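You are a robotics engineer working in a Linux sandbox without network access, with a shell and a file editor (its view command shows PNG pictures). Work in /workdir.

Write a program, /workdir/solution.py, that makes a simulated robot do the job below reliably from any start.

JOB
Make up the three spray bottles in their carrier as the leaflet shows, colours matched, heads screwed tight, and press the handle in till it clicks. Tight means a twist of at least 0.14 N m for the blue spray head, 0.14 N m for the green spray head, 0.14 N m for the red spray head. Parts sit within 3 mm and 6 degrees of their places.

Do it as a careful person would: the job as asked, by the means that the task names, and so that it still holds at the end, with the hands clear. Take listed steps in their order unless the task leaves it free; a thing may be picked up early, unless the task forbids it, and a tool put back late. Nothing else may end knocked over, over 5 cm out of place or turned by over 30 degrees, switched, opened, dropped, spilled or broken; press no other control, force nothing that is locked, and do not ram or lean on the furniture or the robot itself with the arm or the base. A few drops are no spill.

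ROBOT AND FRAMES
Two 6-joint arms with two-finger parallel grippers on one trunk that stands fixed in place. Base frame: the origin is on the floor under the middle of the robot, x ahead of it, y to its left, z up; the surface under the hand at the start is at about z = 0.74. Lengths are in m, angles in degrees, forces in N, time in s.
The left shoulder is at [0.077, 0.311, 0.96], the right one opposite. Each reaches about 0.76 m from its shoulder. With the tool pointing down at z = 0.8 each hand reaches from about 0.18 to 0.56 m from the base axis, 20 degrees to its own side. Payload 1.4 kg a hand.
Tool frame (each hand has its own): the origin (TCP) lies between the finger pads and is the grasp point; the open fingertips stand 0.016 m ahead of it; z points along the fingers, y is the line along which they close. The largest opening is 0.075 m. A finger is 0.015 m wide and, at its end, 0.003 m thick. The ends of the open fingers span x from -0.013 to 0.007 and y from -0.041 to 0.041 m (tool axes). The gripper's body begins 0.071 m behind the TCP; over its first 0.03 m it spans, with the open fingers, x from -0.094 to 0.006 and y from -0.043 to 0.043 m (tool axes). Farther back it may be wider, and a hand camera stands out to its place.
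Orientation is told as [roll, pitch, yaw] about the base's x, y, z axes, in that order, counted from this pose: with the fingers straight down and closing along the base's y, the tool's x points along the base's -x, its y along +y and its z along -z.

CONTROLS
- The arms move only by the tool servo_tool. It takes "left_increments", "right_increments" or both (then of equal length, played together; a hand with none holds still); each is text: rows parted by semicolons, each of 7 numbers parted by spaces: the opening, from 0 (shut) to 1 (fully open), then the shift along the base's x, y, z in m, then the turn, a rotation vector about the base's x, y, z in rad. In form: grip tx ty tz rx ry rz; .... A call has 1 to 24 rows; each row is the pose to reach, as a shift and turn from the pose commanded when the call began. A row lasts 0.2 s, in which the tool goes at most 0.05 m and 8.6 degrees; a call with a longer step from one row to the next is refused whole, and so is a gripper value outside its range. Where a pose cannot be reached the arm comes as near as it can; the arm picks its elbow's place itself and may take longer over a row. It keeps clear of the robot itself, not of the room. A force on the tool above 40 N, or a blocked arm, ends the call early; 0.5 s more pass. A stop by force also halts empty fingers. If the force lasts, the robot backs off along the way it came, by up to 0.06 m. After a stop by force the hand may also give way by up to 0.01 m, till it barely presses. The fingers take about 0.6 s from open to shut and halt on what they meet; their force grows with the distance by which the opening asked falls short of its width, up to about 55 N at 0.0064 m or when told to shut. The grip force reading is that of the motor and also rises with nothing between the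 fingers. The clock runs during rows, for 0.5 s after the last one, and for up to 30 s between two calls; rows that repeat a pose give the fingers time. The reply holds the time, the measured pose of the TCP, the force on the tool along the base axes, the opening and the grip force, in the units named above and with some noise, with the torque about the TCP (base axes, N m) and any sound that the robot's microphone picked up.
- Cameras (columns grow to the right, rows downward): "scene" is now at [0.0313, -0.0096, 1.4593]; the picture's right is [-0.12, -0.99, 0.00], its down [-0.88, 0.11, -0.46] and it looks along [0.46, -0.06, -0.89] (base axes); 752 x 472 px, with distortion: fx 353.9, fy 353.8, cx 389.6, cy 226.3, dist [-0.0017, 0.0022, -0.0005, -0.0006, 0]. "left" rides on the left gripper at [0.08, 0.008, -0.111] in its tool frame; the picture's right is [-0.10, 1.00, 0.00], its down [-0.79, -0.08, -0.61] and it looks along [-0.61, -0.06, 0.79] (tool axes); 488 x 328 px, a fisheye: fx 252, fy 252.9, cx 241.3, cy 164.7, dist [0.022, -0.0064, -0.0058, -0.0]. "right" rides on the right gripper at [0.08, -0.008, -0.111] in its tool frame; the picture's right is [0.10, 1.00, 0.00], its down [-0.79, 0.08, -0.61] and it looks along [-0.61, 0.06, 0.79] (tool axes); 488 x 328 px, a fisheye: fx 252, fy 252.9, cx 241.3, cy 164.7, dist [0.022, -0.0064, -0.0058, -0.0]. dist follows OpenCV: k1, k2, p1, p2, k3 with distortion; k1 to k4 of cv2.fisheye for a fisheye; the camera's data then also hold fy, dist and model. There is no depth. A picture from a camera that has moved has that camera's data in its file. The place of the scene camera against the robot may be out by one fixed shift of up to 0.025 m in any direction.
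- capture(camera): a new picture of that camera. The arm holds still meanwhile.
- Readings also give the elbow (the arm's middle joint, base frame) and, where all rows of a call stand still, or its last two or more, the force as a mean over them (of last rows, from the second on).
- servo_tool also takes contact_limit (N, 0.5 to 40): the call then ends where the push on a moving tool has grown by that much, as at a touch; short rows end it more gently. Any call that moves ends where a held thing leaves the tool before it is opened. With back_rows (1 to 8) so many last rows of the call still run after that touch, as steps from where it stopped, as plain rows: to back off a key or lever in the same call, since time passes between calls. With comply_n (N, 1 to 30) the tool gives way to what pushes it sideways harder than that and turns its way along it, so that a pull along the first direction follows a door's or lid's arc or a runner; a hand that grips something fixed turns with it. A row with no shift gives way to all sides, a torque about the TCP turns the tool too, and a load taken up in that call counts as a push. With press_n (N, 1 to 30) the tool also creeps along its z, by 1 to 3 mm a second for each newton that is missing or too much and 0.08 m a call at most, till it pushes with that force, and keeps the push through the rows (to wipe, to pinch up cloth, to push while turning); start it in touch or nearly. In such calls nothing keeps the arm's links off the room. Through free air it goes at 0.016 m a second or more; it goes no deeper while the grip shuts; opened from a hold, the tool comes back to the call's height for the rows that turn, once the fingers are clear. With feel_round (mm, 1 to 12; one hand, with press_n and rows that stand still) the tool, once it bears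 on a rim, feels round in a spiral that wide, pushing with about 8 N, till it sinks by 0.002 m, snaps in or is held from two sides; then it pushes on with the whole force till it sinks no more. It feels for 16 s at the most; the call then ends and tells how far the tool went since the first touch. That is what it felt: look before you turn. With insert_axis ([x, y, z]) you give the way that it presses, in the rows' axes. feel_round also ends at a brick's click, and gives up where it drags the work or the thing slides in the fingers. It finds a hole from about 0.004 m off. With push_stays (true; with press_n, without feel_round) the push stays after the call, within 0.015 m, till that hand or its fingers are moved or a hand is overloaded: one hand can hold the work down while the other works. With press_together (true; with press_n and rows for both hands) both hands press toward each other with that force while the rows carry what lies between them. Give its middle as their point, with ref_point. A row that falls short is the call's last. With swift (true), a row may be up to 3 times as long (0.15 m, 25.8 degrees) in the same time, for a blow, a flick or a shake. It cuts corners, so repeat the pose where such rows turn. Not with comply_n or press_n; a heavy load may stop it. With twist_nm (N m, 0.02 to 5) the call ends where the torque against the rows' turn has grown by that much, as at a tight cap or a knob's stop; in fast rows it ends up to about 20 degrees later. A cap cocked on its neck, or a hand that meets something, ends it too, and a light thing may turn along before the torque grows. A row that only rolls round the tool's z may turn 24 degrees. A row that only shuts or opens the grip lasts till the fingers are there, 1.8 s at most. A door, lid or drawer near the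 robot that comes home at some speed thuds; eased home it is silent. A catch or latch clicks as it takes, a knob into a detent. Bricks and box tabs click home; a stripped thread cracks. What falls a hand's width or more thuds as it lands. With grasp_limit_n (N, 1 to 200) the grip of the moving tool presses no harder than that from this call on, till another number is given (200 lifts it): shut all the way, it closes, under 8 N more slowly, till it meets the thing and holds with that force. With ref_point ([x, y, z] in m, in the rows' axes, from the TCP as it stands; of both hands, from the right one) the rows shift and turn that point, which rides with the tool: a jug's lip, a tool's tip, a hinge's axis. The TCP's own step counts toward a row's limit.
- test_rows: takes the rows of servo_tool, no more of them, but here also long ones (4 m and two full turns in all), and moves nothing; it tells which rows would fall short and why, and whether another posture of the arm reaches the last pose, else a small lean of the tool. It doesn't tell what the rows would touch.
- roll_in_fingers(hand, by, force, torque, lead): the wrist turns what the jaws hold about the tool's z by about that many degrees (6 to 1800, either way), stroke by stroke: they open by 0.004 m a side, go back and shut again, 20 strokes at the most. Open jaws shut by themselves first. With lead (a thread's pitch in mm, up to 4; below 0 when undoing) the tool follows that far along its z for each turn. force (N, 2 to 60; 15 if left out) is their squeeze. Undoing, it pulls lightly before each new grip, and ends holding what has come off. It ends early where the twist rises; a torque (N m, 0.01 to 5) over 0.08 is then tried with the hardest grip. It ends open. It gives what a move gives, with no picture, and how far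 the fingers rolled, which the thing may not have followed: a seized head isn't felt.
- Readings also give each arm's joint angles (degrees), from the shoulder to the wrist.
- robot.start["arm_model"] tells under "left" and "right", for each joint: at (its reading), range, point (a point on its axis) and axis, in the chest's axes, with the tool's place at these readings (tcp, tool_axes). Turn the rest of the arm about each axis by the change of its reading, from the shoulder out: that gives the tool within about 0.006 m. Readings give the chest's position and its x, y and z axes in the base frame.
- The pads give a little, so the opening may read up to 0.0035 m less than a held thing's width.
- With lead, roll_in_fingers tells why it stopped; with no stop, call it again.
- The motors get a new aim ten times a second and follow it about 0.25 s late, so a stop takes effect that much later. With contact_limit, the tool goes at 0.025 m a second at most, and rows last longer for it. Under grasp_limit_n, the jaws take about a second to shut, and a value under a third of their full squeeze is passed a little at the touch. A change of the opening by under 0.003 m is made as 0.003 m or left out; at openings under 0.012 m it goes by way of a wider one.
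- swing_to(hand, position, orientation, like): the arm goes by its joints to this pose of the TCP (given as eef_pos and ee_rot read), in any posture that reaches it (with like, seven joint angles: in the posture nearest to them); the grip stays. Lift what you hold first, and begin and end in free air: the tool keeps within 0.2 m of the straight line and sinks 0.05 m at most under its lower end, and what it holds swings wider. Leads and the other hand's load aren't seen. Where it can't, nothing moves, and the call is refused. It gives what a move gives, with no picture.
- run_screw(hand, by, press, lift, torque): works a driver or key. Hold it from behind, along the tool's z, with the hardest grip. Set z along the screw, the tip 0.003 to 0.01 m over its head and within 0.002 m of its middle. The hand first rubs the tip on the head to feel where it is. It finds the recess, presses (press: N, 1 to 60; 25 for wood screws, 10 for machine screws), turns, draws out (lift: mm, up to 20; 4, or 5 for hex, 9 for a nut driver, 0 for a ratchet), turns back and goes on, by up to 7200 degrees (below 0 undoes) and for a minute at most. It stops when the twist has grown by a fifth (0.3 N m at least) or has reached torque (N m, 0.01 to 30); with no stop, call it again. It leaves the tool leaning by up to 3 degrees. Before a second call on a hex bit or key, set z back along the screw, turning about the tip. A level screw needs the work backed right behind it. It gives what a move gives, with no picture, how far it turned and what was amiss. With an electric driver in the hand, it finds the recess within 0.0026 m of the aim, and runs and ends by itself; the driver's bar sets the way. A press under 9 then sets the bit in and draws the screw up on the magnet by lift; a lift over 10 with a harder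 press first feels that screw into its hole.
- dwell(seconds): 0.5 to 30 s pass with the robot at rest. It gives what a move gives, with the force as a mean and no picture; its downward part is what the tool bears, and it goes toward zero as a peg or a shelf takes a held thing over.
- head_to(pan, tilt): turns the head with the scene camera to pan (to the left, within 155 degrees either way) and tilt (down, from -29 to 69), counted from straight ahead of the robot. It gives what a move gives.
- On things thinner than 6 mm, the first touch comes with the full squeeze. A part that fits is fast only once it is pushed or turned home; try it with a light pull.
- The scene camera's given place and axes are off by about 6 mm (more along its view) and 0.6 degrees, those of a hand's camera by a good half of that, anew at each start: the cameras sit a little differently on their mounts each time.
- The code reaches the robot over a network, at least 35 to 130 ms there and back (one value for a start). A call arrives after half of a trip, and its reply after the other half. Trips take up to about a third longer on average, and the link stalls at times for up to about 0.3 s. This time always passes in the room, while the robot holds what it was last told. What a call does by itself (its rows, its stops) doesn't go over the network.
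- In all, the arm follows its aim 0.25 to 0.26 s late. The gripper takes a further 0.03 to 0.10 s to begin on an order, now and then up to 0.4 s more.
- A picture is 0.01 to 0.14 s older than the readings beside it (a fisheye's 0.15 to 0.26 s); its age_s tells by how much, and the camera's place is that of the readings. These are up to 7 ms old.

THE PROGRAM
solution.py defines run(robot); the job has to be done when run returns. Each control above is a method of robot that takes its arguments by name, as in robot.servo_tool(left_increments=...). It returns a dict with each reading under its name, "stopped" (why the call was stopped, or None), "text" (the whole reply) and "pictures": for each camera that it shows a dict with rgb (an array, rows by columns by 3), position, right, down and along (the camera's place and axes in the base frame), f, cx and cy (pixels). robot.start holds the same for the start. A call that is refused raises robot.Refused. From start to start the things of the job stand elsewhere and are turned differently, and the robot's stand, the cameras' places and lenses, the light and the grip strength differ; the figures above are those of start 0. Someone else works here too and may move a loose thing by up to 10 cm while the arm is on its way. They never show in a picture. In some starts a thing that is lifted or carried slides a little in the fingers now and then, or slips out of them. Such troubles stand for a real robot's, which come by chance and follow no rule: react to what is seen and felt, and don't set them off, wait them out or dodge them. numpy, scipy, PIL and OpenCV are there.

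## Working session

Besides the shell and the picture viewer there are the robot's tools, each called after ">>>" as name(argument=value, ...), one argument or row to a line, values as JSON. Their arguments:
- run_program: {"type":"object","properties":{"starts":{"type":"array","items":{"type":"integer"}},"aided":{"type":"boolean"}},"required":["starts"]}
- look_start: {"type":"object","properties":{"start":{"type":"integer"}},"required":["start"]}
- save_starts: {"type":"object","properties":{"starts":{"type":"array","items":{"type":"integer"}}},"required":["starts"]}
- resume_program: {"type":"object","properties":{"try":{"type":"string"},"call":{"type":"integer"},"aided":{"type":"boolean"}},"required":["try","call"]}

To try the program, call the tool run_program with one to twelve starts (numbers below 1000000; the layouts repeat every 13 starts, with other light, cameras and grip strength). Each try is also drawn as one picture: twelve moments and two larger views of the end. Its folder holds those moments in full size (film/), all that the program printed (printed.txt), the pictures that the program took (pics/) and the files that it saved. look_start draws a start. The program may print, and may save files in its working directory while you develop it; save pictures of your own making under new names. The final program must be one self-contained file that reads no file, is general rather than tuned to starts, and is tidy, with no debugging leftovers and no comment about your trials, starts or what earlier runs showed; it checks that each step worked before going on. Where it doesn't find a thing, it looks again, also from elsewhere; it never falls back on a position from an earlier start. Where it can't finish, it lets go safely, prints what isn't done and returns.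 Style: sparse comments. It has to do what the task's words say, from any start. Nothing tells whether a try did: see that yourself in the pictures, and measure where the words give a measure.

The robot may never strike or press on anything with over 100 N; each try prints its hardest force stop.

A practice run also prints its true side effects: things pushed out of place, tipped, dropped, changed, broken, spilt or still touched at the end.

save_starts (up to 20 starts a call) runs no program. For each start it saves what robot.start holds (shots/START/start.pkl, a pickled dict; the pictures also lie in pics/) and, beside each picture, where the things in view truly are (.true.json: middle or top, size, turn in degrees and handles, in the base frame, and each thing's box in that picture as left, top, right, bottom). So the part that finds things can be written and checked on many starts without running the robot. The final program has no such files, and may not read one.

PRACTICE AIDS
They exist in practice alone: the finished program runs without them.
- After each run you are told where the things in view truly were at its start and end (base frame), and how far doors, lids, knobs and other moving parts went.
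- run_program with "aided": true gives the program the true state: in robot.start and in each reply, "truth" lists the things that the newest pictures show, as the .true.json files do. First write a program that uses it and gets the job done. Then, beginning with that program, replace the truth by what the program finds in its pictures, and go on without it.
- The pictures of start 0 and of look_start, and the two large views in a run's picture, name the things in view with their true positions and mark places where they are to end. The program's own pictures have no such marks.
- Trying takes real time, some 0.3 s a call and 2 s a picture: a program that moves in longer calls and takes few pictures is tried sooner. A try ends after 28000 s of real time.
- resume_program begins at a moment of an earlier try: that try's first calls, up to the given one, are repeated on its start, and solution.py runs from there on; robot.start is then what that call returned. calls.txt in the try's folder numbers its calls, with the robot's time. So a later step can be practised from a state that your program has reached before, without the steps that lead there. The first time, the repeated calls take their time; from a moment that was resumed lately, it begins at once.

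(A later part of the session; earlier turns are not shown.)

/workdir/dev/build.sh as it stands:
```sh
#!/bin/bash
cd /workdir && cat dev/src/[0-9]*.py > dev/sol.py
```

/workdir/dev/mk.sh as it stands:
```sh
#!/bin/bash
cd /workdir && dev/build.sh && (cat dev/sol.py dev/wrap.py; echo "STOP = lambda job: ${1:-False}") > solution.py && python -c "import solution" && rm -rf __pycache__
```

```bash
cd /workdir/dev; cat src/60_cell.py src/80_handling.py
```

```text
# ---------------------------------------------------------------- moving and looking

PARK = np.array([-50, -20, 108, 68, 90, -20.])
HEAD_AIM = (0, 56)
PEN = np.array([[-.21, -.38, 0], [.03, .38, .28]])  # the space over the board for carrying, in the bench's frame
STRAIN_LEFT = np.array([.7, 1, .7, 0, .6, .4])  # the share of a joint's load that a stop leaves in its command


def row_sizes(poses):
    """Each step between tool poses as a share of the longest step that a row may take."""
    turned = ((poses[1:, :3, :3] * poses[:-1, :3, :3]).sum((1, 2)) - 1) / 2
    return np.maximum(norm(np.diff(poses[:, :3, 3], axis=0)) / .05, np.arccos(np.clip(turned, -1, 1)) / (8.6 * DEG))


class Cell:
    """The robot and what it knows of the things round it."""

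    def __init__(self, robot):
        self.robot = robot
        self.arms = [Arm(side, robot.start) for side in ('left', 'right')]
        self.things = [Thing('trunk', 'fixture', TRUNK, pose=np.eye(4))]
        self.unseen = []  # room to keep out of while a part is sought
        self.eyes = []  # where the hands have looked from since a step last worked
        self.vain_eyes = []  # those of them that belong to failed steps
        self.scene_error, self.bench = np.eye(4), None
        self.heard = ''

    def other(self, arm):
        return self.arms[arm is self.arms[0]]

    def known(self, *skipped):
        return [t for t in self.things if t.pose is not None and t not in skipped]

    def holder(self, thing):
        return next((arm for arm in self.arms if arm.held is thing), None)

    def note(self, guess):
        guess.thing.move(guess.pose)
        arm = self.holder(guess.thing)
        if arm:
            arm.hold = inv(arm.pose) @ guess.pose

    def resting(self, *skipped):
        return self.known(*skipped, *(arm.held for arm in self.arms))

    def around(self, thing):
        """What rests round a part. If the part seems sunk in the floor, the floor is taken to lie that much lower."""
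        floors, others = split_floors(self.resting(thing))
        sunk = shift(z=np.clip(clearance(moved(thing.pose, skin_balls(thing)), floors) + MM, -.005, 0))
        return [Thing(floor.name, floor.kind, floor.shape, pose=sunk @ floor.pose) for floor in floors] + others

    def call(self, name, **options):
        try:
            reply = getattr(self.robot, name)(**options)
        except self.robot.Refused as refusal:
            raise Trouble(f'{name} was refused: {refusal}')
        self.heard += str(reply.get('heard', ''))
        for arm in self.arms if 't' in reply else ():
            arm.update(reply)
            if arm.held:
                arm.held.pose = arm.pose @ arm.hold
        return reply

    def send(self, arm, aims, **options):
        """Plays joint aims (as readings), one a row. Returns why the arm stopped short, if it did."""
        aims = [arm.solve(arm.command, arm.base), *aims]
        if not np.isfinite(aims).all():
            raise Trouble(f'the {arm.side} hand cannot reach that far')
        sizes = row_sizes(arm.links(np.array(aims), arm.base)[5])
        aims = np.vstack([np.linspace(a, b, 2 + int(size * 1.03))[1:] for a, b, size in zip(aims, aims[1:], sizes)])
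        poses = arm.links(aims, arm.base)[5]
        while len(poses):
            count = 24 if len(poses) <= 24 and row_sizes(poses).sum() < 19 else min(18, len(poses) - 6)
            part, poses = poses[:count], poses[count:]
            turns = Rotation.from_matrix(part[:, :3, :3] @ arm.command[:3, :3].T).as_rotvec()
            grips = np.full(len(part), min(1, arm.jaws / FULL_OPENING))
            rows = np.c_[grips, part[:, :3, 3] - arm.command[:3, 3], turns]
            text = '; '.join(' '.join(f'{value:.5f}' for value in row) for row in rows)
            reply = self.call('servo_tool', **{arm.side + '_increments': text}, **options)
            arm.command = part[-1]
            stop = reply['stopped'] or next((key for key in reply if 'out of reach' in key), None)
            if stop:
                arm.command = read_pose(reply, arm.side)
                return stop
        return None

    def follow(self, arm, path, pace=1.0, rest=2, push=None, **options):
        """Runs along a path of joint values, leading each joint by its friction and by the give under a push.

        push is a downward force (N) and the point of the tool that bears it."""
        legs = [np.linspace(a, b, 2 + int(travel(a, b) / 2))[:-1] for a, b in zip(path, path[1:])]
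        path = np.vstack([*legs, path[-1]])
        effort = np.maximum(row_sizes(arm.tool(path)) / .87, abs(np.diff(path, axis=0)).max(1) / 12)
        effort = np.r_[0, np.cumsum(effort + 1e-9)] / pace
        speeds = np.ones(1)
        while speeds.sum() < effort[-1]:
            rank = np.arange(len(speeds) + 1)
            speeds = np.minimum(1, np.minimum(.5 * (rank + 1), .3 * (len(rank) - rank)))
        marks = np.cumsum(speeds) / speeds.sum() * effort[-1]
        steps = np.array([np.interp(marks, effort, column) for column in path.T]).T
        aims, last = [], path[0]
        for q in steps:
            moving = abs(q - last) > .04
            way = np.where(moving, np.sign(q - last), arm.way)
            arm.lag, arm.way, last = arm.lag + LEAD * (way - arm.way), way, np.where(moving, q, last)
            give = arm.levers(q, push[1])[:, 2] * push[0] * (1 / STIFFNESS + SAG) if push else 0
            aims.append(arm.readings_for(q) + arm.lag - give)
        stop = self.send(arm, aims + aims[-1:] * rest, **options)
        if stop:
            arm.lag, arm.way = np.zeros(6), np.zeros(6)
            if push:
                strain = arm.levers(arm.q, np.zeros(3)) @ np.r_[arm.force, arm.torque] / STIFFNESS * STRAIN_LEFT
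                arm.command = arm.links(arm.readings - strain, arm.base)[5]
            return stop
        for q in path:
            arm.play = np.where(abs(q - path[-1]) > .5, np.sign(q - path[-1]) * PLAY, arm.play)
        if 'contact_limit' in options:
            arm.lag = np.clip(aims[-1] - arm.readings - arm.play, -1.2, 1.2)
        elif rest and not push:
            arm.anchor()
        return None

    def gap_at(self, arm, q, opening, cap=.03):
        other = self.other(arm)
        balls, others = arm.balls(q, opening), other.balls(other.q, other.opening)
        if arm.held:
            balls = np.concatenate([balls, moved(arm.tool(q) @ arm.hold, skin_balls(arm.held))], -2)
        gap = clearance(balls, self.known(arm.held) + self.unseen, cap)
        near = (cdist(balls[:, ::5, :3].reshape(-1, 3), others[::4, :3]).reshape(len(q), -1) < .16).any(1)
        gap[near] = np.minimum(gap[near], separation(padded(balls[near]), padded(others)))
        return np.min([gap, *((travel(q, bad) - 4) * MM for bad in arm.refused[-3:])], 0)

    def route(self, arm, goal, width, margins=(.018, .007)):
        """A free way to these joint values; where it can, it keeps a held part low and over the board."""
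        def gap_at(q):
            gap = self.gap_at(arm, q, width, margin + .002)
            if penned:
                poses = inv(self.bench) @ arm.tool(np.vstack([arm.q, goal, q])) @ arm.hold
                places = apply(poses, arm.held.shape.centre[None])[:, 0]
                low, high = np.minimum(PEN[0], places[:2].min(0) - .015), np.maximum(PEN[1], places[:2].max(0) + .03)
                gap[((places < low) | (places > high))[2:].any(1)] = -1
            return gap

        attempts = [(margins[0], True)] * bool(arm.held) + [(margin, False) for margin in (*margins, margins[-1])]
        for margin, penned in attempts:
            path = find_route(arm, goal, gap_at, margin)
            if path is not None:
                return path
        return None

    def run_route(self, arm, path, opening, rest):
        if not arm.held:
            arm.jaws = opening
        arm.anchor()
        stop = self.follow(arm, path, .8 if arm.held else 1, rest)
        if stop:
            dense = np.vstack([np.linspace(a, b, 2 + int(travel(a, b))) for a, b in zip(path, path[1:])])
            arm.refused.append(dense[min(np.argmin(travel(dense, arm.q)) + 10, len(dense) - 1)])
            raise (OutOfBounds if 'out of reach' in stop else Trouble)(f'the {arm.side} arm stopped on its way: {stop}')

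    def go(self, arm, goal, opening=FULL_OPENING, rest=4, **options):
        """Moves through free air to these joint values."""
        path = self.route(arm, goal, arm.opening if arm.held else max(opening, arm.opening), **options)
        if path is None:
            raise Trouble(f'the {arm.side} arm has no free way')
        self.run_route(arm, path, opening, rest)

    def slide(self, arm, goal, pace=.3, **options):
        """Moves the tool in a straight line. Returns why it stopped short, if it did."""
        start = arm.pose
        change = twist_of(inv(start) @ goal)
        count = 2 + int(norm(change[:3]) / .01 + norm(change[3:]) / .06)
        path = arm.solve(np.array([start @ pose_of(change * part) for part in np.linspace(0, 1, count)]))
        if (arm.freedom(path[1:]) < min(-1.5, arm.freedom(path[0]))).any() or abs(np.diff(path, axis=0)).max() > 30:
            raise Trouble(f'the {arm.side} hand cannot reach that far')
        return self.follow(arm, path, pace, **options)

    def settle(self, arm, goal, point=None, tolerance=.0005):
        """Brings the tool to a pose, and with care a point (base frame) that is to ride with it."""
        point = goal[:3, 3] if point is None else point
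        local = apply(inv(goal), point)
        for attempt in range(5):
            miss = point - apply(arm.pose, local)[0]
            if attempt > 1 and norm(miss) > .007:
                raise Trouble(f'the {arm.side} arm is held up')
            turned = norm(twist_of(inv(arm.pose) @ goal)[3:]) / DEG
            if norm(miss * [1, 1, .4]) < tolerance and turned < .9:
                break
            stop = self.slide(arm, goal if turned > .7 else shift(*miss) @ arm.pose)
            if stop:
                raise Trouble(f'the {arm.side} hand met something: {stop}')

    def tow(self, arm, pull):
        """Pulls a load along in short steps, each making up for the give of the joints, and then relaxes."""
        path = arm.solve(shift(*np.outer(pull, np.linspace(0, 1, 2 + int(norm(pull) / .012)))) @ arm.pose)
        for step in zip(path, path[1:]):
            if self.follow(arm, np.array(step), .3, rest=0) or norm(arm.force) > 14:
                break
            arm.lag += .7 * (step[1] - arm.q)
        arm.lag, arm.way = np.zeros(6), np.zeros(6)
        self.follow(arm, np.array([arm.q] * 2))

    def withdraw(self, arm, tool):
        """Draws the hand back from a pose, along the straight way that leaves it most room."""
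        ways = grid((.05, .035, .02, 0), (0, .02, .045), (0, -.03, .03), (0, -15, 15))
        back, up, aside, pitch = ways[:, :, None] * np.linspace(.15, 1, 9)
        paths = arm.solve(shift(z=up) @ tool @ shift(aside, 0, -back) @ ry(pitch))
        good = (arm.freedom(paths) > min(1, arm.freedom(arm.q))).all(1) & (abs(paths - arm.q) < 45).all((1, 2))
        if good.any():
            gaps = self.gap_at(arm, paths[good].reshape(-1, 6), arm.opening, .02).reshape(-1, 9)
            detour = norm((ways.T - [.05, 0, 0, 0]) * [1, 1, 1, .002])[good]
            best = np.argmax(np.minimum(gaps.min(1), .005) * 4 + gaps.mean(1) + gaps[:, -1] - .06 * detour)
            arm.anchor()
            self.follow(arm, np.vstack([arm.q, paths[good][best]]), .4, 3)

    def set_jaws(self, arm, opening, force=None):
        arm.jaws = opening
        options = {} if force is None else {'grasp_limit_n': force}
        self.send(arm, [arm.solve(arm.command, arm.base)] * (4 if force else 2), **options)

    def park(self, *arms):
        """Takes arms out of the way; one that holds a part waits over its own end of the board if it can."""
        for arm in arms:
            goal = PARK
            if arm.held:
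                depth, across, tilt = grid((-.15, -.08), np.array([.2, .26, .32]) * np.sign(arm.base[1]), (0, 30))
                places = apply(self.bench, np.c_[depth, across, depth * 0 + .24])
                q = arm.solve(shift(*places.T) @ rz(bearing(places - arm.base)) @ ry(-tilt) @ DOWN)
                q = q[arm.freedom(q) > 8]
                goal = [PARK, *q[self.gap_at(arm, q, arm.opening) > .025]][-1] if len(q) else PARK
            if travel(arm.q, goal) > 8:
                self.go(arm, goal, arm.jaws, rest=0)

    def snap(self, arm=None):
        """A view from a hand's camera, or from the scene camera."""
        name = arm.side if arm else 'scene'
        picture = self.call('capture', camera=name)['pictures'][name]
        balls = np.vstack([each.balls(each.q, each.opening) for each in self.arms])
        if arm:
            return View(picture, arm.pose @ arm.mount, HAND_VIEW_NOISE, balls)
        return View(picture, self.scene_error @ picture_pose(picture), SCENE_VIEW_NOISE, balls)

    def look(self, arm, points, seen=(), skipped=(), avoid=(), nearest=0):
        """The view of these points that adds most to the views seen; the arm keeps clear of the balls to avoid."""
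        middle, other = points.mean(0), self.other(arm)
        q = viewpoints(arm, middle, [far for far in (.17, .22, .29, .38, .5) if far >= nearest])
        eyes = (arm.tool(q) @ arm.mount)[:, :3, 3]
        scene, balls = [(t.shape, t.pose) for t in self.known(*skipped)], other.balls(other.q, other.opening)
        share = np.mean([in_sight(point, eyes, scene, balls) for point in points], 0)
        known = 3 * np.eye(3) + sum(told(view.pose[:3, 3] - middle) for view in seen)
        cost = travel(q, arm.q) / 300 - np.log(np.linalg.det(known + told(eyes - middle) * share[:, None, None] ** 2))
        cost += sum(unit(eyes - middle) @ unit(eye - middle) > math.cos(20 * DEG) for eye in self.vain_eyes)
        cost[share <= .3 * share.max(initial=0)] = np.inf
        width, failures = arm.opening if arm.held else FULL_OPENING, 0
        for some in np.array_split(cheapest(cost, 400), 20):
            some = some[self.gap_at(arm, q[some], width) > .022] if len(some) else some
            for goal in q[some]:
                if all(separation(arm.balls(goal, width), keep) > .025 for keep in avoid) and failures < 4:
                    path = self.route(arm, goal, width)
                    failures += path is None
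                    if path is not None:
                        try:
                            self.run_route(arm, path, FULL_OPENING, 4)
                            self.eyes.append((arm.pose @ arm.mount)[:3, 3])
                            return self.snap(arm)
                        except OutOfBounds:
                            failures += 1
        return None


# ---------------------------------------------------------------- taking and placing

GRIP_FORCES = {'bottle': 25, 'ring': 18, 'tube': 20, 'head': 40, 'handle': 45}
# For each kind: its seated height in the frame of what takes it; over that, the heights at which it hovers, may
# first touch and is let go; the step by which it feels for the way in; and how far it may be left to drop.
SEATS = {'bottle': (0, .052, .035, .0005, .0015, .005), 'ring': (.105, .04, .028, .007, .0015, .005),
         'tube': (.011, .135, .122, .0015, .003, .012), 'head': (.123, .037, .0125, -.001, .0015, .005),
         'handle': (.011, .045, .029, .004, .0008, .005)}
NECK = box((-.011, .011), (-.011, .011), (.095, .12))
PECKS = [(0, 0), *((radius * math.cos(a * DEG), radius * math.sin(a * DEG))
                   for radius, angles in ((1, (0, 120, 240, 60, 180, 300)), (1.8, (30, 150, 270, 90, 210, 330)))
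                   for a in angles)]


def seat_pose(thing, seat):
    return seat.pose @ (WELLS[thing.colour] if thing.kind == 'bottle' else shift(z=SEATS[thing.kind][0]))


def turned_like(place, pose):
    """The pose at a place, with the turn about z and the side up that another pose has."""
    local = inv(place) @ pose
    return place @ rz(bearing(local[:3, 0])) @ (np.eye(4) if local[2, 2] > 0 else OTHER_FACE)


def shut_past(opening, width):
    """Whether the jaws have gone too far to be holding something of this width."""
    return opening < max(.0015, width - .005)


class Handling(Survey):
    """Takes parts, passes them on and sets them in their places."""

    def __init__(self, robot):
        super().__init__(robot)
        self.failed = []

    def grudges(self, thing, arm):
        """Extra cost of the grasps that are like those that have failed on a part where it is."""
        poses = GRASPS[thing.kind].poses
        return sum(2.0 * (norm(poses[:, :3, 2] - grip[:3, 2]) < .3) for was, place, by, grip in self.failed
                   if was is thing and by is arm and (self.holder(thing) or norm(place - thing.centre) < .015))

    def seat_guess(self, seat):
        if seat is self.carrier:
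            return Guess(seat, seat.pose, spread((6, 6, 2), (.3, .3, 3)))
        well, sigma = turned_like(seat_pose(seat, self.carrier), seat.pose), spread((4, 4, 2), (1.5, 1.5, .5))
        return Guess(seat, well @ pose_of(np.clip(twist_of(inv(well) @ seat.pose), -sigma, sigma)), sigma)

    def measure_hold(self, arm, views, seat=None):
        """Finds how a part sits in the fingers, and with it where its seat is."""
        def fitted(pose, radius, seats):
            guesses = [Guess(arm.held, pose, spread((3, .6, 3), (3, 7, 3)), arm.pose), *map(self.seat_guess, seats)]
            return fit(guesses, views, self.known(), radius, (7, 5, 4, 3, 2, 2, 2))

        seats = [seat] if seat else []
        best = fitted(arm.held.pose, .006, seats)
        for pitch in (-18, 18, -40, 40):
            if best[0].score < .65:
                rival = fitted(arm.pose @ ry(pitch) @ arm.hold, .015, [])
                rival = fitted(rival[0].pose, .006, seats) if seat else rival
                best = rival if rival[0].score > best[0].score + .03 else best
        for guess in best:
            if not guess.borne_out or guess.thing is seat and abs(guess.pose - guess.start)[2, 3] > .007:
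                raise Trouble(f'the {guess.thing.name} is not seen where it should be')
        for guess in best:
            self.note(guess)

    def confirm(self, arm, thing, views):
        """Looks once more at a part that the hand is about to take."""
        sigma = spread((2.5, 2.5, 1.2), (.5, .5, 6)) if thing.seat else spread(2.5, 1.5)
        view = self.snap(arm)
        outline = self.outline(thing, view)
        if outline.share > .3 and outline.match(.007)[0] < .3 * outline.trust:
            raise Trouble(f'the {thing.name} has moved')
        for earlier in views:
            earlier.noise = OTHER_VIEW_NOISE
        guess = fit([Guess(thing, thing.pose, sigma, shift(*thing.centre))], [view, *views], self.known(), .005)[0]
        self.note(guess)

    def close_in(self, arm, thing, index, views=(), force=None, upright=False):
        """Brings a hand round a part and shuts it."""
        grasps = GRASPS[thing.kind]

        def grip():
            return (turned_like(shift(*thing.pose[:3, 3]), thing.pose) if upright else thing.pose) @ grasps.poses[index]

        self.failed.append((thing, thing.centre, arm, grasps.poses[index]))
        self.go(arm, arm.solve(grip() @ APPROACH[-1]), grasps.opening[index])
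        self.confirm(arm, thing, views)
        self.settle(arm, grip() @ APPROACH[-1], tolerance=.003)
        touched = self.slide(arm, grip(), contact_limit=9)
        held_up = norm((arm.pose - grip())[:3, 3]) > (.004 if touched else .008)
        if not held_up:
            if not touched:
                self.settle(arm, grip(), tolerance=.001)
            self.set_jaws(arm, 0, force or GRIP_FORCES[thing.kind])
        if held_up or shut_past(arm.opening, grasps.width[index]) or arm.opening > grasps.width[index] + .004:
            self.let_go(arm, grasps.opening[index])
            raise Trouble(f'the {arm.side} hand did not get hold of the {thing.name}')
        self.failed.pop()
        giver = self.holder(thing)
        if giver:
            giver.held = None
        arm.held, arm.grasp, arm.mishaps = thing, index, 0
        arm.hold = shift(y=-(inv(arm.pose) @ grip())[1, 3]) @ inv(arm.pose) @ grip() @ inv(grasps.closed[index])

    def let_go(self, arm, opening=None):
        opening, tool = opening or GRASPS[arm.held.kind].opening[arm.grasp], arm.pose
        arm.held = None
        self.set_jaws(arm, opening)
        self.withdraw(arm, tool)

    def pick(self, arm, thing, index, views):
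        self.park(self.other(arm))
        self.close_in(arm, thing, index, views)
        thing.rested.append(thing.pose)
        stop = self.slide(arm, shift(z=LIFTS[thing.kind]) @ arm.pose, rest=4)
        if stop:
            raise Trouble(f'the {thing.name} could not be lifted: {stop}')
        self.measure_hold(arm, [self.snap(arm)])

    def drag(self, arm, thing, tool, pull, views):
        grip, thing.drags = inv(thing.pose) @ tool, thing.drags + 1
        self.park(self.other(arm))
        self.set_jaws(arm, 0)
        self.go(arm, arm.solve(shift(z=.04) @ tool), 0)
        self.confirm(arm, thing, views)
        tool = thing.pose @ grip
        self.settle(arm, shift(z=.02) @ tool, tolerance=.001)
        self.slide(arm, tool, contact_limit=5)
        self.slide(arm, shift(*pull - [0, 0, .004]) @ tool, contact_limit=8)
        thing.pose = shift(*(arm.pose - tool)[:2, 3] * .8) @ thing.pose
        self.slide(arm, shift(z=.04) @ arm.pose)

    def observe(self, arm, points, count, skipped, avoid=()):
        """Views of a held part from its own hand and from the other one."""
        views = []
        for _ in range(count):
            views += filter(None, [self.look(self.other(arm), points, views, skipped, avoid)])
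        for view in views:
            view.noise = OTHER_VIEW_NOISE
        return [self.snap(arm), *views]

    def hand_over(self, giver, tool, index):
        thing, taker, width = giver.held, self.other(giver), giver.opening
        self.park(taker)
        self.go(giver, giver.solve(tool))
        views = self.observe(giver, marks(thing), 1, [thing])
        self.measure_hold(giver, views)
        grasps = GRASPS[thing.kind]
        taking = thing.pose @ grasps.poses[index] @ APPROACH
        if rate(taker, taking[None], grasps.opening[index], self.resting())[0] == np.inf:
            return
        self.close_in(taker, thing, index, views)
        self.let_go(giver, min(width + .014, FULL_OPENING))
        self.park(giver)
        self.measure_hold(taker, [self.snap(taker)])

    def put_down(self, arm, path):
        self.park(self.other(arm))
        self.go(arm, arm.solve(path[0] @ inv(arm.hold)))
        with suppress(Trouble):
            self.measure_hold(arm, [self.snap(arm)])
        self.slide(arm, shift(z=.008) @ path[-1] @ inv(arm.hold), contact_limit=10)
        self.slide(arm, shift(z=-.002) @ path[-1] @ inv(arm.hold), contact_limit=4)
        self.let_go(arm)

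    def insert(self, arm, seat, path):
        """Lines a held part up over its seat and lowers it in."""
        thing, planned = arm.held, arm.hold
        _, hover, touch, last, pecking, slack = SEATS[thing.kind]

        def at(height, aside=(0, 0)):
            return turned_like(seat_pose(thing, seat) @ shift(*aside, height), path[-1])

        def height():
            return (inv(at(0)) @ thing.pose)[2, 3] * np.sign(path[-1][2, 2])

        def bring(pose, tolerance):
            self.settle(arm, pose @ inv(arm.hold), pose[:3, 3], tolerance)

        def measure(*evidence):
            self.measure_hold(arm, *evidence)
            if norm(twist_of(inv(planned) @ arm.hold)[3:5]) > 15 * DEG:
                raise Trouble(f'the {thing.name} has turned in the fingers')

        self.park(self.other(arm))
        self.go(arm, arm.solve(path[0] @ inv(arm.hold)))
        bring(at(hover), .002)
        self.heard = ''
        tools = arm.solve(at(last) @ inv(arm.hold) @ APPROACH[[0, 2]])
        avoid = [arm.balls(q, arm.opening + .015) for q in tools if np.isfinite(q).all()]
        points = apply(at(0), box((-.008, .008), (-.008, .008), (touch + .003, hover + .006)))
        skipped = [thing]
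        if seat.kind == 'bottle':
            points, skipped = np.vstack([points, apply(seat.pose, NECK)]), [thing, seat, *seat.riders]
        for _ in range(3):
            measure(self.observe(arm, points, 3 if arm.mishaps else 2, skipped, avoid), seat)
            miss = twist_of(inv(at(hover)) @ thing.pose)
            if norm(miss[:2]) < .006 and norm(miss[3:5]) < 4 * DEG:
                break
            bring(at(hover), .001)
        for peck in PECKS[:13 if thing.kind == 'handle' or arm.mishaps else 4]:
            aside = np.array(peck) * pecking
            bring(at(touch + .004, aside), .0005)
            self.slide(arm, at(touch - .007, aside) @ inv(arm.hold), .15, contact_limit=6)
            if height() < touch - .0035:
                self.slide(arm, at(last) @ inv(arm.hold), .3, contact_limit=7)
                if height() < last + slack:
                    return
            self.slide(arm, at(touch + .006, aside) @ inv(arm.hold))
            if thing.kind == 'tube':
                measure([self.snap(arm)])
        bring(at(hover), .002)
        raise Trouble(f'the {thing.name} does not go in')

    def check_seated(self, thing, seat, views):
        """Whether a part that was let go sits in its place; if so it rides with its seat from now on."""
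        place = turned_like(seat_pose(thing, seat), thing.pose)
        sigma = spread(4, (5, 5, 5 if thing.kind in ('head', 'handle') else .5))
        trials = [fit([Guess(thing, pose, sigma), self.seat_guess(seat)], views, self.known(), .004)
                  for pose in (place, thing.pose)]
        guess, under = max(trials, key=lambda trial: trial[0].score)
        if not guess.borne_out:
            return False
        if under.borne_out:
            self.note(under)
        self.note(guess)
        miss = twist_of(inv(turned_like(seat_pose(thing, seat), thing.pose)) @ thing.pose)
        if norm(miss[:2]) > .005 or not -.009 < miss[2] < .004 or norm(miss[3:5]) > 7 * DEG:
            return False
        thing.seat = seat
        seat.riders.append(thing)
        return True
```

>>> resume_program(
  try="053_start139",
  call=354,
)

```text
start 139: the program ran to its end; ended at 1976 s after 569 calls; force stops 0; side effects: none; picture: runs/054_start139/film.png
truly, at the start (base frame, m): bottle carrier middle [0.546, -0.034, 0.769], turned -45.0 degrees; blue spray bottle middle [0.38, 0.344, 0.815], turned -130.0 degrees; blue neck ring middle [0.269, 0.133, 0.754], turned -173.0 degrees; dip tube middle [0.405, 0.263, 0.822], turned -45.0 degrees; green spray bottle middle [0.293, 0.235, 0.815], turned -149.0 degrees; green neck ring middle [0.391, 0.018, 0.754], turned 12.0 degrees; dip tube middle [0.447, 0.22, 0.822], turned -45.0 degrees; red spray bottle middle [0.374, 0.125, 0.815], turned 87.0 degrees; red neck ring middle [0.43, 0.079, 0.754], turned 52.0 degrees; dip tube middle [0.489, 0.178, 0.822], turned -45.0 degrees; blue spray head middle [0.788, -0.276, 0.768], turned 51.0 degrees; green spray head middle [0.573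, -0.239, 0.763], turned 117.0 degrees; red spray head middle [0.69, -0.25, 0.791], turned 45.0 degrees; carrying handle middle [0.776, -0.115, 0.864], turned -45.0 degrees; tube stand middle [0.447, 0.221, 0.771], turned -45.0 degrees; storage label middle [0.313, 0.419, 0.815], turned -45.0 degrees
truly, at the end (base frame, m): bottle carrier middle [0.378, 0.043, 0.769], turned -63.0 degrees; blue spray bottle middle [0.429, 0.069, 0.82], turned -8.0 degrees; blue neck ring middle [0.429, 0.07, 0.864], turned -111.0 degrees; green spray bottle middle [0.33, 0.075, 0.82], turned 76.0 degrees; green neck ring middle [0.33, 0.074, 0.864], turned -87.0 degrees; red spray bottle middle [0.375, -0.015, 0.82], turned -84.0 degrees; red neck ring middle [0.375, -0.015, 0.864], turned -55.0 degrees; blue spray head middle [0.439, 0.075, 0.905], turned -152.0 degrees; green spray head middle [0.321, 0.081, 0.905], turned -33.0 degrees; red spray head middle [0.374, -0.026, 0.905], turned 87.0 degrees; carrying handle middle [0.378, 0.043, 0.87], turned -64.0 degrees; storage label middle [0.313, 0.419, 0.815], turned -45.0 degrees; washing soda box middle [0.249, 0.553, 0.758], turned 48.0 degrees; label feeder middle [0.331, 0.437, 0.777], turned -45.0 degrees; brown carton back top flap middle [0.108, 0.539, 0.751], turned to 0.0 degrees (shut 90.0, open 0.0); liner box middle [0.189, 0.613, 0.76], turned 43.0 degrees
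truly, parts that move: brown carton right top flap turns from 90 (shut) to 0 (open) degrees: -0 at the start, -0 to -0 on the way, -0 at the end; brown carton back top flap turns from 90 (shut) to 0 (open) degrees: 0 at the start, 0 to 0 on the way, 0 at the end
Left for later: the blue head is hard to get at.
undone []
923 calls, t 1976, real 3098, cpu 105
```

```bash
cd /workdir/runs; ls | tail -3; head -60 054_start139/log.txt | cut -c1-200
```

```text
053_start139
053_start97
054_start139
   0    0.0  resume 354 709.3 709.3
 354  709.3  ===== recover
 354  709.3  recover
 356  710.8   refresh
 358  714.2  ===== advance dip tube 3 green bottle
 358  714.2  refresh
 359  714.2  locate dip tube 3
 359  714.2   search dip tube 3
 361  719.0    look L [-14.  15.   9.]
 363  723.8    look L [-17. -11.   9.]
 363  723.8     fit sight dip tube 3 0.84/139 [-1.4  0.8  1.8 -2.2 -1.2 -1. ]
 363  723.8     fit sight dip tube 3 0.84/139 [-1.4  0.8  1.8 -2.2 -1.1 -1. ]
 363  723.8     fit sight dip tube 3 0.84/139 [-1.4  0.8  1.8 -2.2 -1.1 -1. ]
 363  723.8     fit sight dip tube 3 0.35/132 [22.1  0.6  4.2  0.5 -0.1 -0.9]
 363  723.8     fit sight dip tube 3 0.15/142 [ 9.9 -4.2 -7.8 -7.5 -4.3  0.3]
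 363  723.8     fit sight dip tube 3 0.11/144 [10.3 -4.1 -0.6 -3.6 -2.8 -0. ]
 363  723.8     fit sight dip tube 3 0.84/139 [ -1.4 -24.2   1.8  -2.2  -1.2  -0.9]
 363  723.8     fit sight dip tube 3 0.43/134 [  4.9 -13.5   3.8   0.5   4.2  -0.5]
 363  723.8     fit sight dip tube 3 0.02/140 [-1.9 -4.7  2.8 -2.1  0.  -0.2]
 363  723.8     fit sight dip tube 3 0.84/138 [23.5  0.8  1.8 -2.2 -1.1 -0.8]
 363  723.8     fit sight dip tube 3 0.25/164 [-3.  -9.2 -1.9  3.8 -0.9  0.3]
 363  723.8     fit sight dip tube 3 0.25/151 [ 3.1 -3.9 -0.1  5.  -0.7  0.1]
 363  723.8     fit sight dip tube 3 0.41/164 [ 3.7 12.6  1.1 -3.   0.3  0.2]
 363  723.8     fit sight dip tube 3 0.29/166 [ 0.9 10.4 -2.   0.1 -3.4 -0.8]
 363  723.8     fit sight dip tube 3 0.16/167 [ 2.2  5.7 -1.7  1.6 -4.9 -0.8]
 363  723.8     fit sight dip tube 3 0.25/107 [-12.8  14.3  -3.    1.3   0.2  -0.2]
 363  723.8     fit sight dip tube 3 0.18/113 [-5.1  8.4 -2.3  2.6 -1.3 -0.2]
 363  723.8     fit sight dip tube 3 0.20/162 [ 4.4 -3.7 -1.4  4.7  4.6  1.2]
 363  723.8     fit sight dip tube 3 0.84/138 [-26.4   0.8   1.8  -2.2  -1.2  -0.8]
 363  723.8     fit sight dip tube 3 0.14/130 [-1.4 -3.1 -3.5  1.5  1.4  0. ]
 363  723.8     fit sight dip tube 3 0.14/141 [-1.  -0.8  1.   2.1  3.2 -0.1]
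 363  723.8     fit sight dip tube 3 0.35/132 [-2.7  0.5  4.2  0.4 -0.2 -0.8]
 363  723.8     fit sight dip tube 3 0.29/130 [-0.5 -0.7 -2.1  4.6  2.7  0.3]
 363  723.8     fit sight dip tube 3 0.35/133 [-0.4 -0.9  3.3  0.6 -1.1 -1.1]
 363  723.8     fit sight dip tube 3 0.57/117 [17.2  5.3  3.4 -2.  -2.2  1.7]
 363  723.8     fit sight dip tube 3 0.52/142 [ 9.  -0.3  5.4 -3.1 -0.7  0.9]
 363  723.8     fit sight dip tube 3 0.52/146 [ 8.8 -0.4  5.4 -2.9 -1.   0.8]
 363  723.8     fit sight dip tube 3 0.42/126 [-6.8 -3.1  9.  -1.1  1.1  0.8]
 363  723.8     fit sight dip tube 3 0.36/141 [-2.7 -0.6  1.3  0.8 -1.1 -1.1]
 363  723.8     fit sight dip tube 3 0.35/140 [-2.7 -0.6  1.5  0.5 -0.6 -1.3]
 363  723.8    sight 0.84/139 at [406.4 259.  821.4] lean 2
 365  727.7   look L [-10. -14.   2.]
 368  734.4   look L [-0.  2. 17.]
 368  734.4    fit sight dip tube 3 0.85/120 [ 0.7  1.4  1.   0.2 -0.1  0.6]
 368  734.4    fit sight dip tube 3 0.85/120 [ 0.7  1.4  1.   0.2 -0.1  0.6]
 368  734.4    fit sight dip tube 3 0.85/120 [ 0.7  1.4  1.   0.2 -0.1  0.6]
 368  734.4   sight 0.85/120 at [407.1 260.4 822.4] lean 2
 368  734.4   fit locate label feeder 0.78/177 [-0.4 -1.5  3.  -0.2  0.2  0.7]
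 368  734.4  pick (1.26,L,502) w12 t50{}
 368  734.4  pick L dip tube 3 502 ()
 370  740.5    fit confirm dip tube 3 0.81/198 [-0.9  0.1 -0.9 -0.4  0.2  0. ]
 371  743.7    slide L miss [-1.3  1.2 -0.3  0.1  0.2  0.3] F [-0.4  0.  -0. ] CL
 372  744.8    slide L miss [-0.5  0.8 -0.2 -0.  -0.1  0.1] F [-0.5  0.4  0.1] 
 373  747.4    set_jaws (L,0,20) open 11.3
 373  747.4   close_in (L,dip tube 3) w12 t50 open 11.3
 374  750.2   slide L miss [ 2.3 -1.3  0.9  0.  -0.5 -0.2] F [ 0.2  0.1 -0.6]  part [ 3.6 -1.2  1. ]
 375  750.2   fit fitted dip tube 3 0.75/84 [-3.2 -0.8 -0.1  0.2  1.7 -1.1]
 375  750.2  ===== advance dip tube 3 green bottle
 375  750.2  insert L green bottle
 378  759.4   look R [ -6. -21.   3.]
```

```bash
cd /workdir/dev; ./mk.sh "all(t.seat for t in job.tubes)"; tail -1 ../solution.py
```

```text
STOP = lambda job: all(t.seat for t in job.tubes)
```

>>> resume_program(
  try="053_start139",
  call=366,
)

```text
start 139: the program ran to its end; ended at 1306 s after 222 calls; force stops 0; side effects: none; picture: runs/055_start139/film.png
truly, at the start (base frame, m): bottle carrier middle [0.546, -0.034, 0.769], turned -45.0 degrees; blue spray bottle middle [0.38, 0.344, 0.815], turned -130.0 degrees; blue neck ring middle [0.269, 0.133, 0.754], turned -173.0 degrees; dip tube middle [0.405, 0.263, 0.822], turned -45.0 degrees; green spray bottle middle [0.293, 0.235, 0.815], turned -149.0 degrees; green neck ring middle [0.391, 0.018, 0.754], turned 12.0 degrees; dip tube middle [0.447, 0.22, 0.822], turned -45.0 degrees; red spray bottle middle [0.374, 0.125, 0.815], turned 87.0 degrees; red neck ring middle [0.43, 0.079, 0.754], turned 52.0 degrees; dip tube middle [0.489, 0.178, 0.822], turned -45.0 degrees; blue spray head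 middle [0.788, -0.276, 0.768], turned 51.0 degrees; green spray head middle [0.573, -0.239, 0.763], turned 117.0 degrees; red spray head middle [0.69, -0.25, 0.791], turned 45.0 degrees; carrying handle middle [0.776, -0.115, 0.864], turned -45.0 degrees; tube stand middle [0.447, 0.221, 0.771], turned -45.0 degrees; storage label middle [0.313, 0.419, 0.815], turned -45.0 degrees
truly, at the end (base frame, m): bottle carrier middle [0.546, -0.034, 0.769], turned -45.0 degrees; blue spray bottle middle [0.586, 0.008, 0.82], turned -119.0 degrees; blue neck ring middle [0.586, 0.008, 0.864], turned 136.0 degrees; dip tube middle [0.242, 0.504, 0.754], turned 121.0 degrees; green spray bottle middle [0.49, -0.019, 0.82], turned 139.0 degrees; green neck ring middle [0.49, -0.018, 0.864], turned -25.0 degrees; dip tube middle [0.586, 0.008, 0.833], turned -67.0 degrees; red spray bottle middle [0.561, -0.09, 0.82], turned 44.0 degrees; red neck ring middle [0.561, -0.09, 0.864], turned 74.0 degrees; dip tube middle [0.561, -0.09, 0.833], turned -81.0 degrees; blue spray head middle [0.788, -0.276, 0.768], turned 51.0 degrees; green spray head middle [0.573, -0.239, 0.763], turned 117.0 degrees; red spray head middle [0.69, -0.25, 0.791], turned 45.0 degrees; carrying handle middle [0.776, -0.115, 0.864], turned -45.0 degrees; drying rack middle [0.698, -0.243, 0.759], turned -45.0 degrees; storage label middle [0.313, 0.419, 0.815], turned -45.0 degrees
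Trying again: the dip tube 3 is not where it was.
Trying again: the dip tube 3 is not where it was.
Trying again: the dip tube 3 is not where it was.
Trying again: the dip tube 3 is not where it was.
Trying again: the dip tube 3 is not where it was.
Trying again: the dip tube 3 is not where it was.
Trying again: the dip tube 3 is not where it was.
Left for later: the dip tube 3 is not where it was.
Left for later: the dip tube 3 is hard to get at.
Trying again: the dip tube 3 is out of reach.
ath>.NoWay: the dip tube 3 is out of reach

During handling of the above exception, another exception occurred:

Traceback (most recent call last):
  File "solution.py", line 2840, in run
    job.make_up(); job.free_hands(); print('undone', job.undone())
    ~~~~~~~~~~~^^
  File "solution.py", line 2679, in make_up
    self.work_off(tasks)
    ~~~~~~~~~~~~~^^^^^^^
  File "solution.py", line 2667, in work_off
    task()
    ~~~~^^
  File "solution.py", line 2645, in fit_tube
    self.complete(tube, bottle)
    ~~~~~~~~~~~~~^^^^^^^^^^^^^^
  File "solution.py", line 2641, in complete
    self.persist(partial(self.next_step, thing, seat), thing, doubtful=thing.seat is not None)
    ~~~~~~~~~~~~^^^^^^^^^^^^^^^^^^^^^^^^^^^^^^^^^^^^^^^^^^^^^^^^^^^^^^^^^^^^^^^^^^^^^^^^^^^^^^
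  File "solution.py", line 2636, in persist
    raise Trouble(trouble)
<run_path>.Trouble: the dip tube 3 is out of reach

588 calls, t 1306, real 713, cpu 195
```

```bash
cd /workdir/runs; grep -v "fit sight" 055_start139/log.txt | cut -c1-170 | head -120
```

```text
   0    0.0  resume 366 723.0 727.1
 366  723.0  ===== advance dip tube 3 green bottle
 366  723.0  refresh
 367  723.0  locate dip tube 3
 367  723.0   search dip tube 3
 368  729.6     !! servo_tool {'left hand out of reach, approached as far as the arm can': 'row 4 (row 4: joint 3 at its end (1 is at the shoulder); short by 0.015 m and 
 370  734.0    look L [-17. -11.   9.]
 372  739.9    look L [-6. 11. 26.]
 372  739.9    sight None
 374  747.2    look L [ 1.  6. 21.]
 376  751.2    look L [-6. -8. 20.]
 376  751.2    sight 0.73/162 at [241.  500.4 756.6] lean 92
 378  757.4   look L [-8. -3. 21.]
 380  762.2   look L [11. -7. 26.]
 380  762.2   sight None
 380  762.2  PRINT Trying again: the dip tube 3 is not where it was.
 380  762.2  ===== recover
 380  762.2  recover
 382  766.9   refresh
 384  770.6  ===== advance dip tube 3 green bottle
 384  770.6  refresh
 385  770.6  locate dip tube 3
 385  770.6   search dip tube 3
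 387  774.5    look L [-17.  -4.  23.]
 389  778.2    look L [ 7. -3. 28.]
 389  778.2    sight None
 391  787.6    look L [ 0. -6. 21.]
 393  791.5    look L [-3.  5. 21.]
 393  791.5    sight None
 395  803.5    look L [  1. -13.  18.]
 397  806.4    look L [ 9. -4. 20.]
 397  806.4    sight None
 399  816.1    look L [-11.  -5.  18.]
 401  820.2    look L [-2.  8. 20.]
 401  820.2    sight None
 403  828.0    look L [-2.  2. 22.]
 405  831.9    look L [-5. -9. 20.]
 405  831.9    sight None
 407  838.7    look L [-12.  -3.  18.]
 410  845.1    look L [ 6. 12. 18.]
 410  845.1    sight None
 413  857.6    look L [-10.  -8.  18.]
 415  859.3    look L [-10.  -8.  18.]
 415  859.3    sight None
 418  873.6    look R [-14. -15.   9.]
 420  876.7    look R [ -8. -17.  10.]
 420  876.7    sight None
 422  885.0    look R [-30. -23.   5.]
 424  889.3    look R [-15. -30.  18.]
 424  889.3    sight None
 426  895.5    look R [ -5. -12.  18.]
 429  903.0    look R [-17.   0.  14.]
 429  903.0    sight None
 431  911.1    look R [-36.  -6.   9.]
 433  915.5    look R [-28. -24.   9.]
 433  915.5    sight 0.68/100 at [1051.8 -293.9  791.9] lean 91
 435  923.9   look R [-46. -17.   7.]
 437  928.6   look R [-40.  18.  23.]
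 437  928.6   sight None
 437  928.6  PRINT Trying again: the dip tube 3 is not where it was.
 437  928.6  ===== recover
 437  928.6  recover
 439  933.5   refresh
 441  937.8  ===== advance dip tube 3 green bottle
 441  937.8  refresh
 442  937.8  locate dip tube 3
 442  937.8   search dip tube 3
 444  943.1    look L [-8. 19.  9.]
 447  950.3    look L [-13. -17.   3.]
 447  950.3    sight 0.69/119 at [226.  445.6 832. ] lean 44
 449  959.0   look L [-6. -5. 15.]
 451  962.7   look L [-14.   6.   8.]
 451  962.7   sight None
 451  962.7  PRINT Trying again: the dip tube 3 is not where it was.
 451  962.7  ===== recover
 451  962.7  recover
 453  967.8   refresh
 455  970.5  ===== advance dip tube 3 green bottle
 455  970.5  refresh
 456  970.5  locate dip tube 3
 456  970.5   search dip tube 3
 458  974.3    look L [-11.   6.  26.]
 460  978.2    look L [ -5. -17.  23.]
 460  978.2    sight 0.76/80 at [256.2 485.3 787. ] lean 121
 462  987.7   look L [-3.  5. 21.]
 464  990.4   look L [-10.   8.  18.]
 464  990.4   sight None
 464  990.4  PRINT Trying again: the dip tube 3 is not where it was.
 464  990.4  ===== recover
 464  990.4  recover
 466  995.4   refresh
 468  998.3  ===== advance dip tube 3 green bottle
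 468  998.3  refresh
 469  998.3  locate dip tube 3
 469  998.3   search dip tube 3
 471 1003.9    look L [-1. 23. 18.]
 473 1005.6    look L [-1. 23. 18.]
 473 1005.6    sight 0.92/46 at [233.7 452.1 824.6] lean 112
 475 1015.5   look L [-12.  -5.  11.]
 477 1021.0   look L [ 7.  3. 15.]
 477 1021.0   sight None
 477 1021.0  PRINT Trying again: the dip tube 3 is not where it was.
 477 1021.0  ===== recover
 477 1021.0  recover
 479 1025.3   refresh
 481 1030.5  ===== advance dip tube 3 green bottle
 481 1030.5  refresh
 482 1030.5  locate dip tube 3
 482 1030.5   search dip tube 3
 484 1036.6    look L [-13. -18.   3.]
 486 1038.3    look L [-13. -17.   3.]
 486 1038.3    sight 0.64/186 at [225.3 442.6 851.5] lean 144
 488 1046.8   look L [-1. -8. 15.]
 490 1051.7   look L [ 4.  1. 17.]
 490 1051.7   sight None
 490 1051.7  PRINT Trying again: the dip tube 3 is not where it was.
 490 1051.7  ===== recover
 490 1051.7  recover
 492 1056.1   refresh
 494 1060.6  ===== advance dip tube 3 green bottle
```

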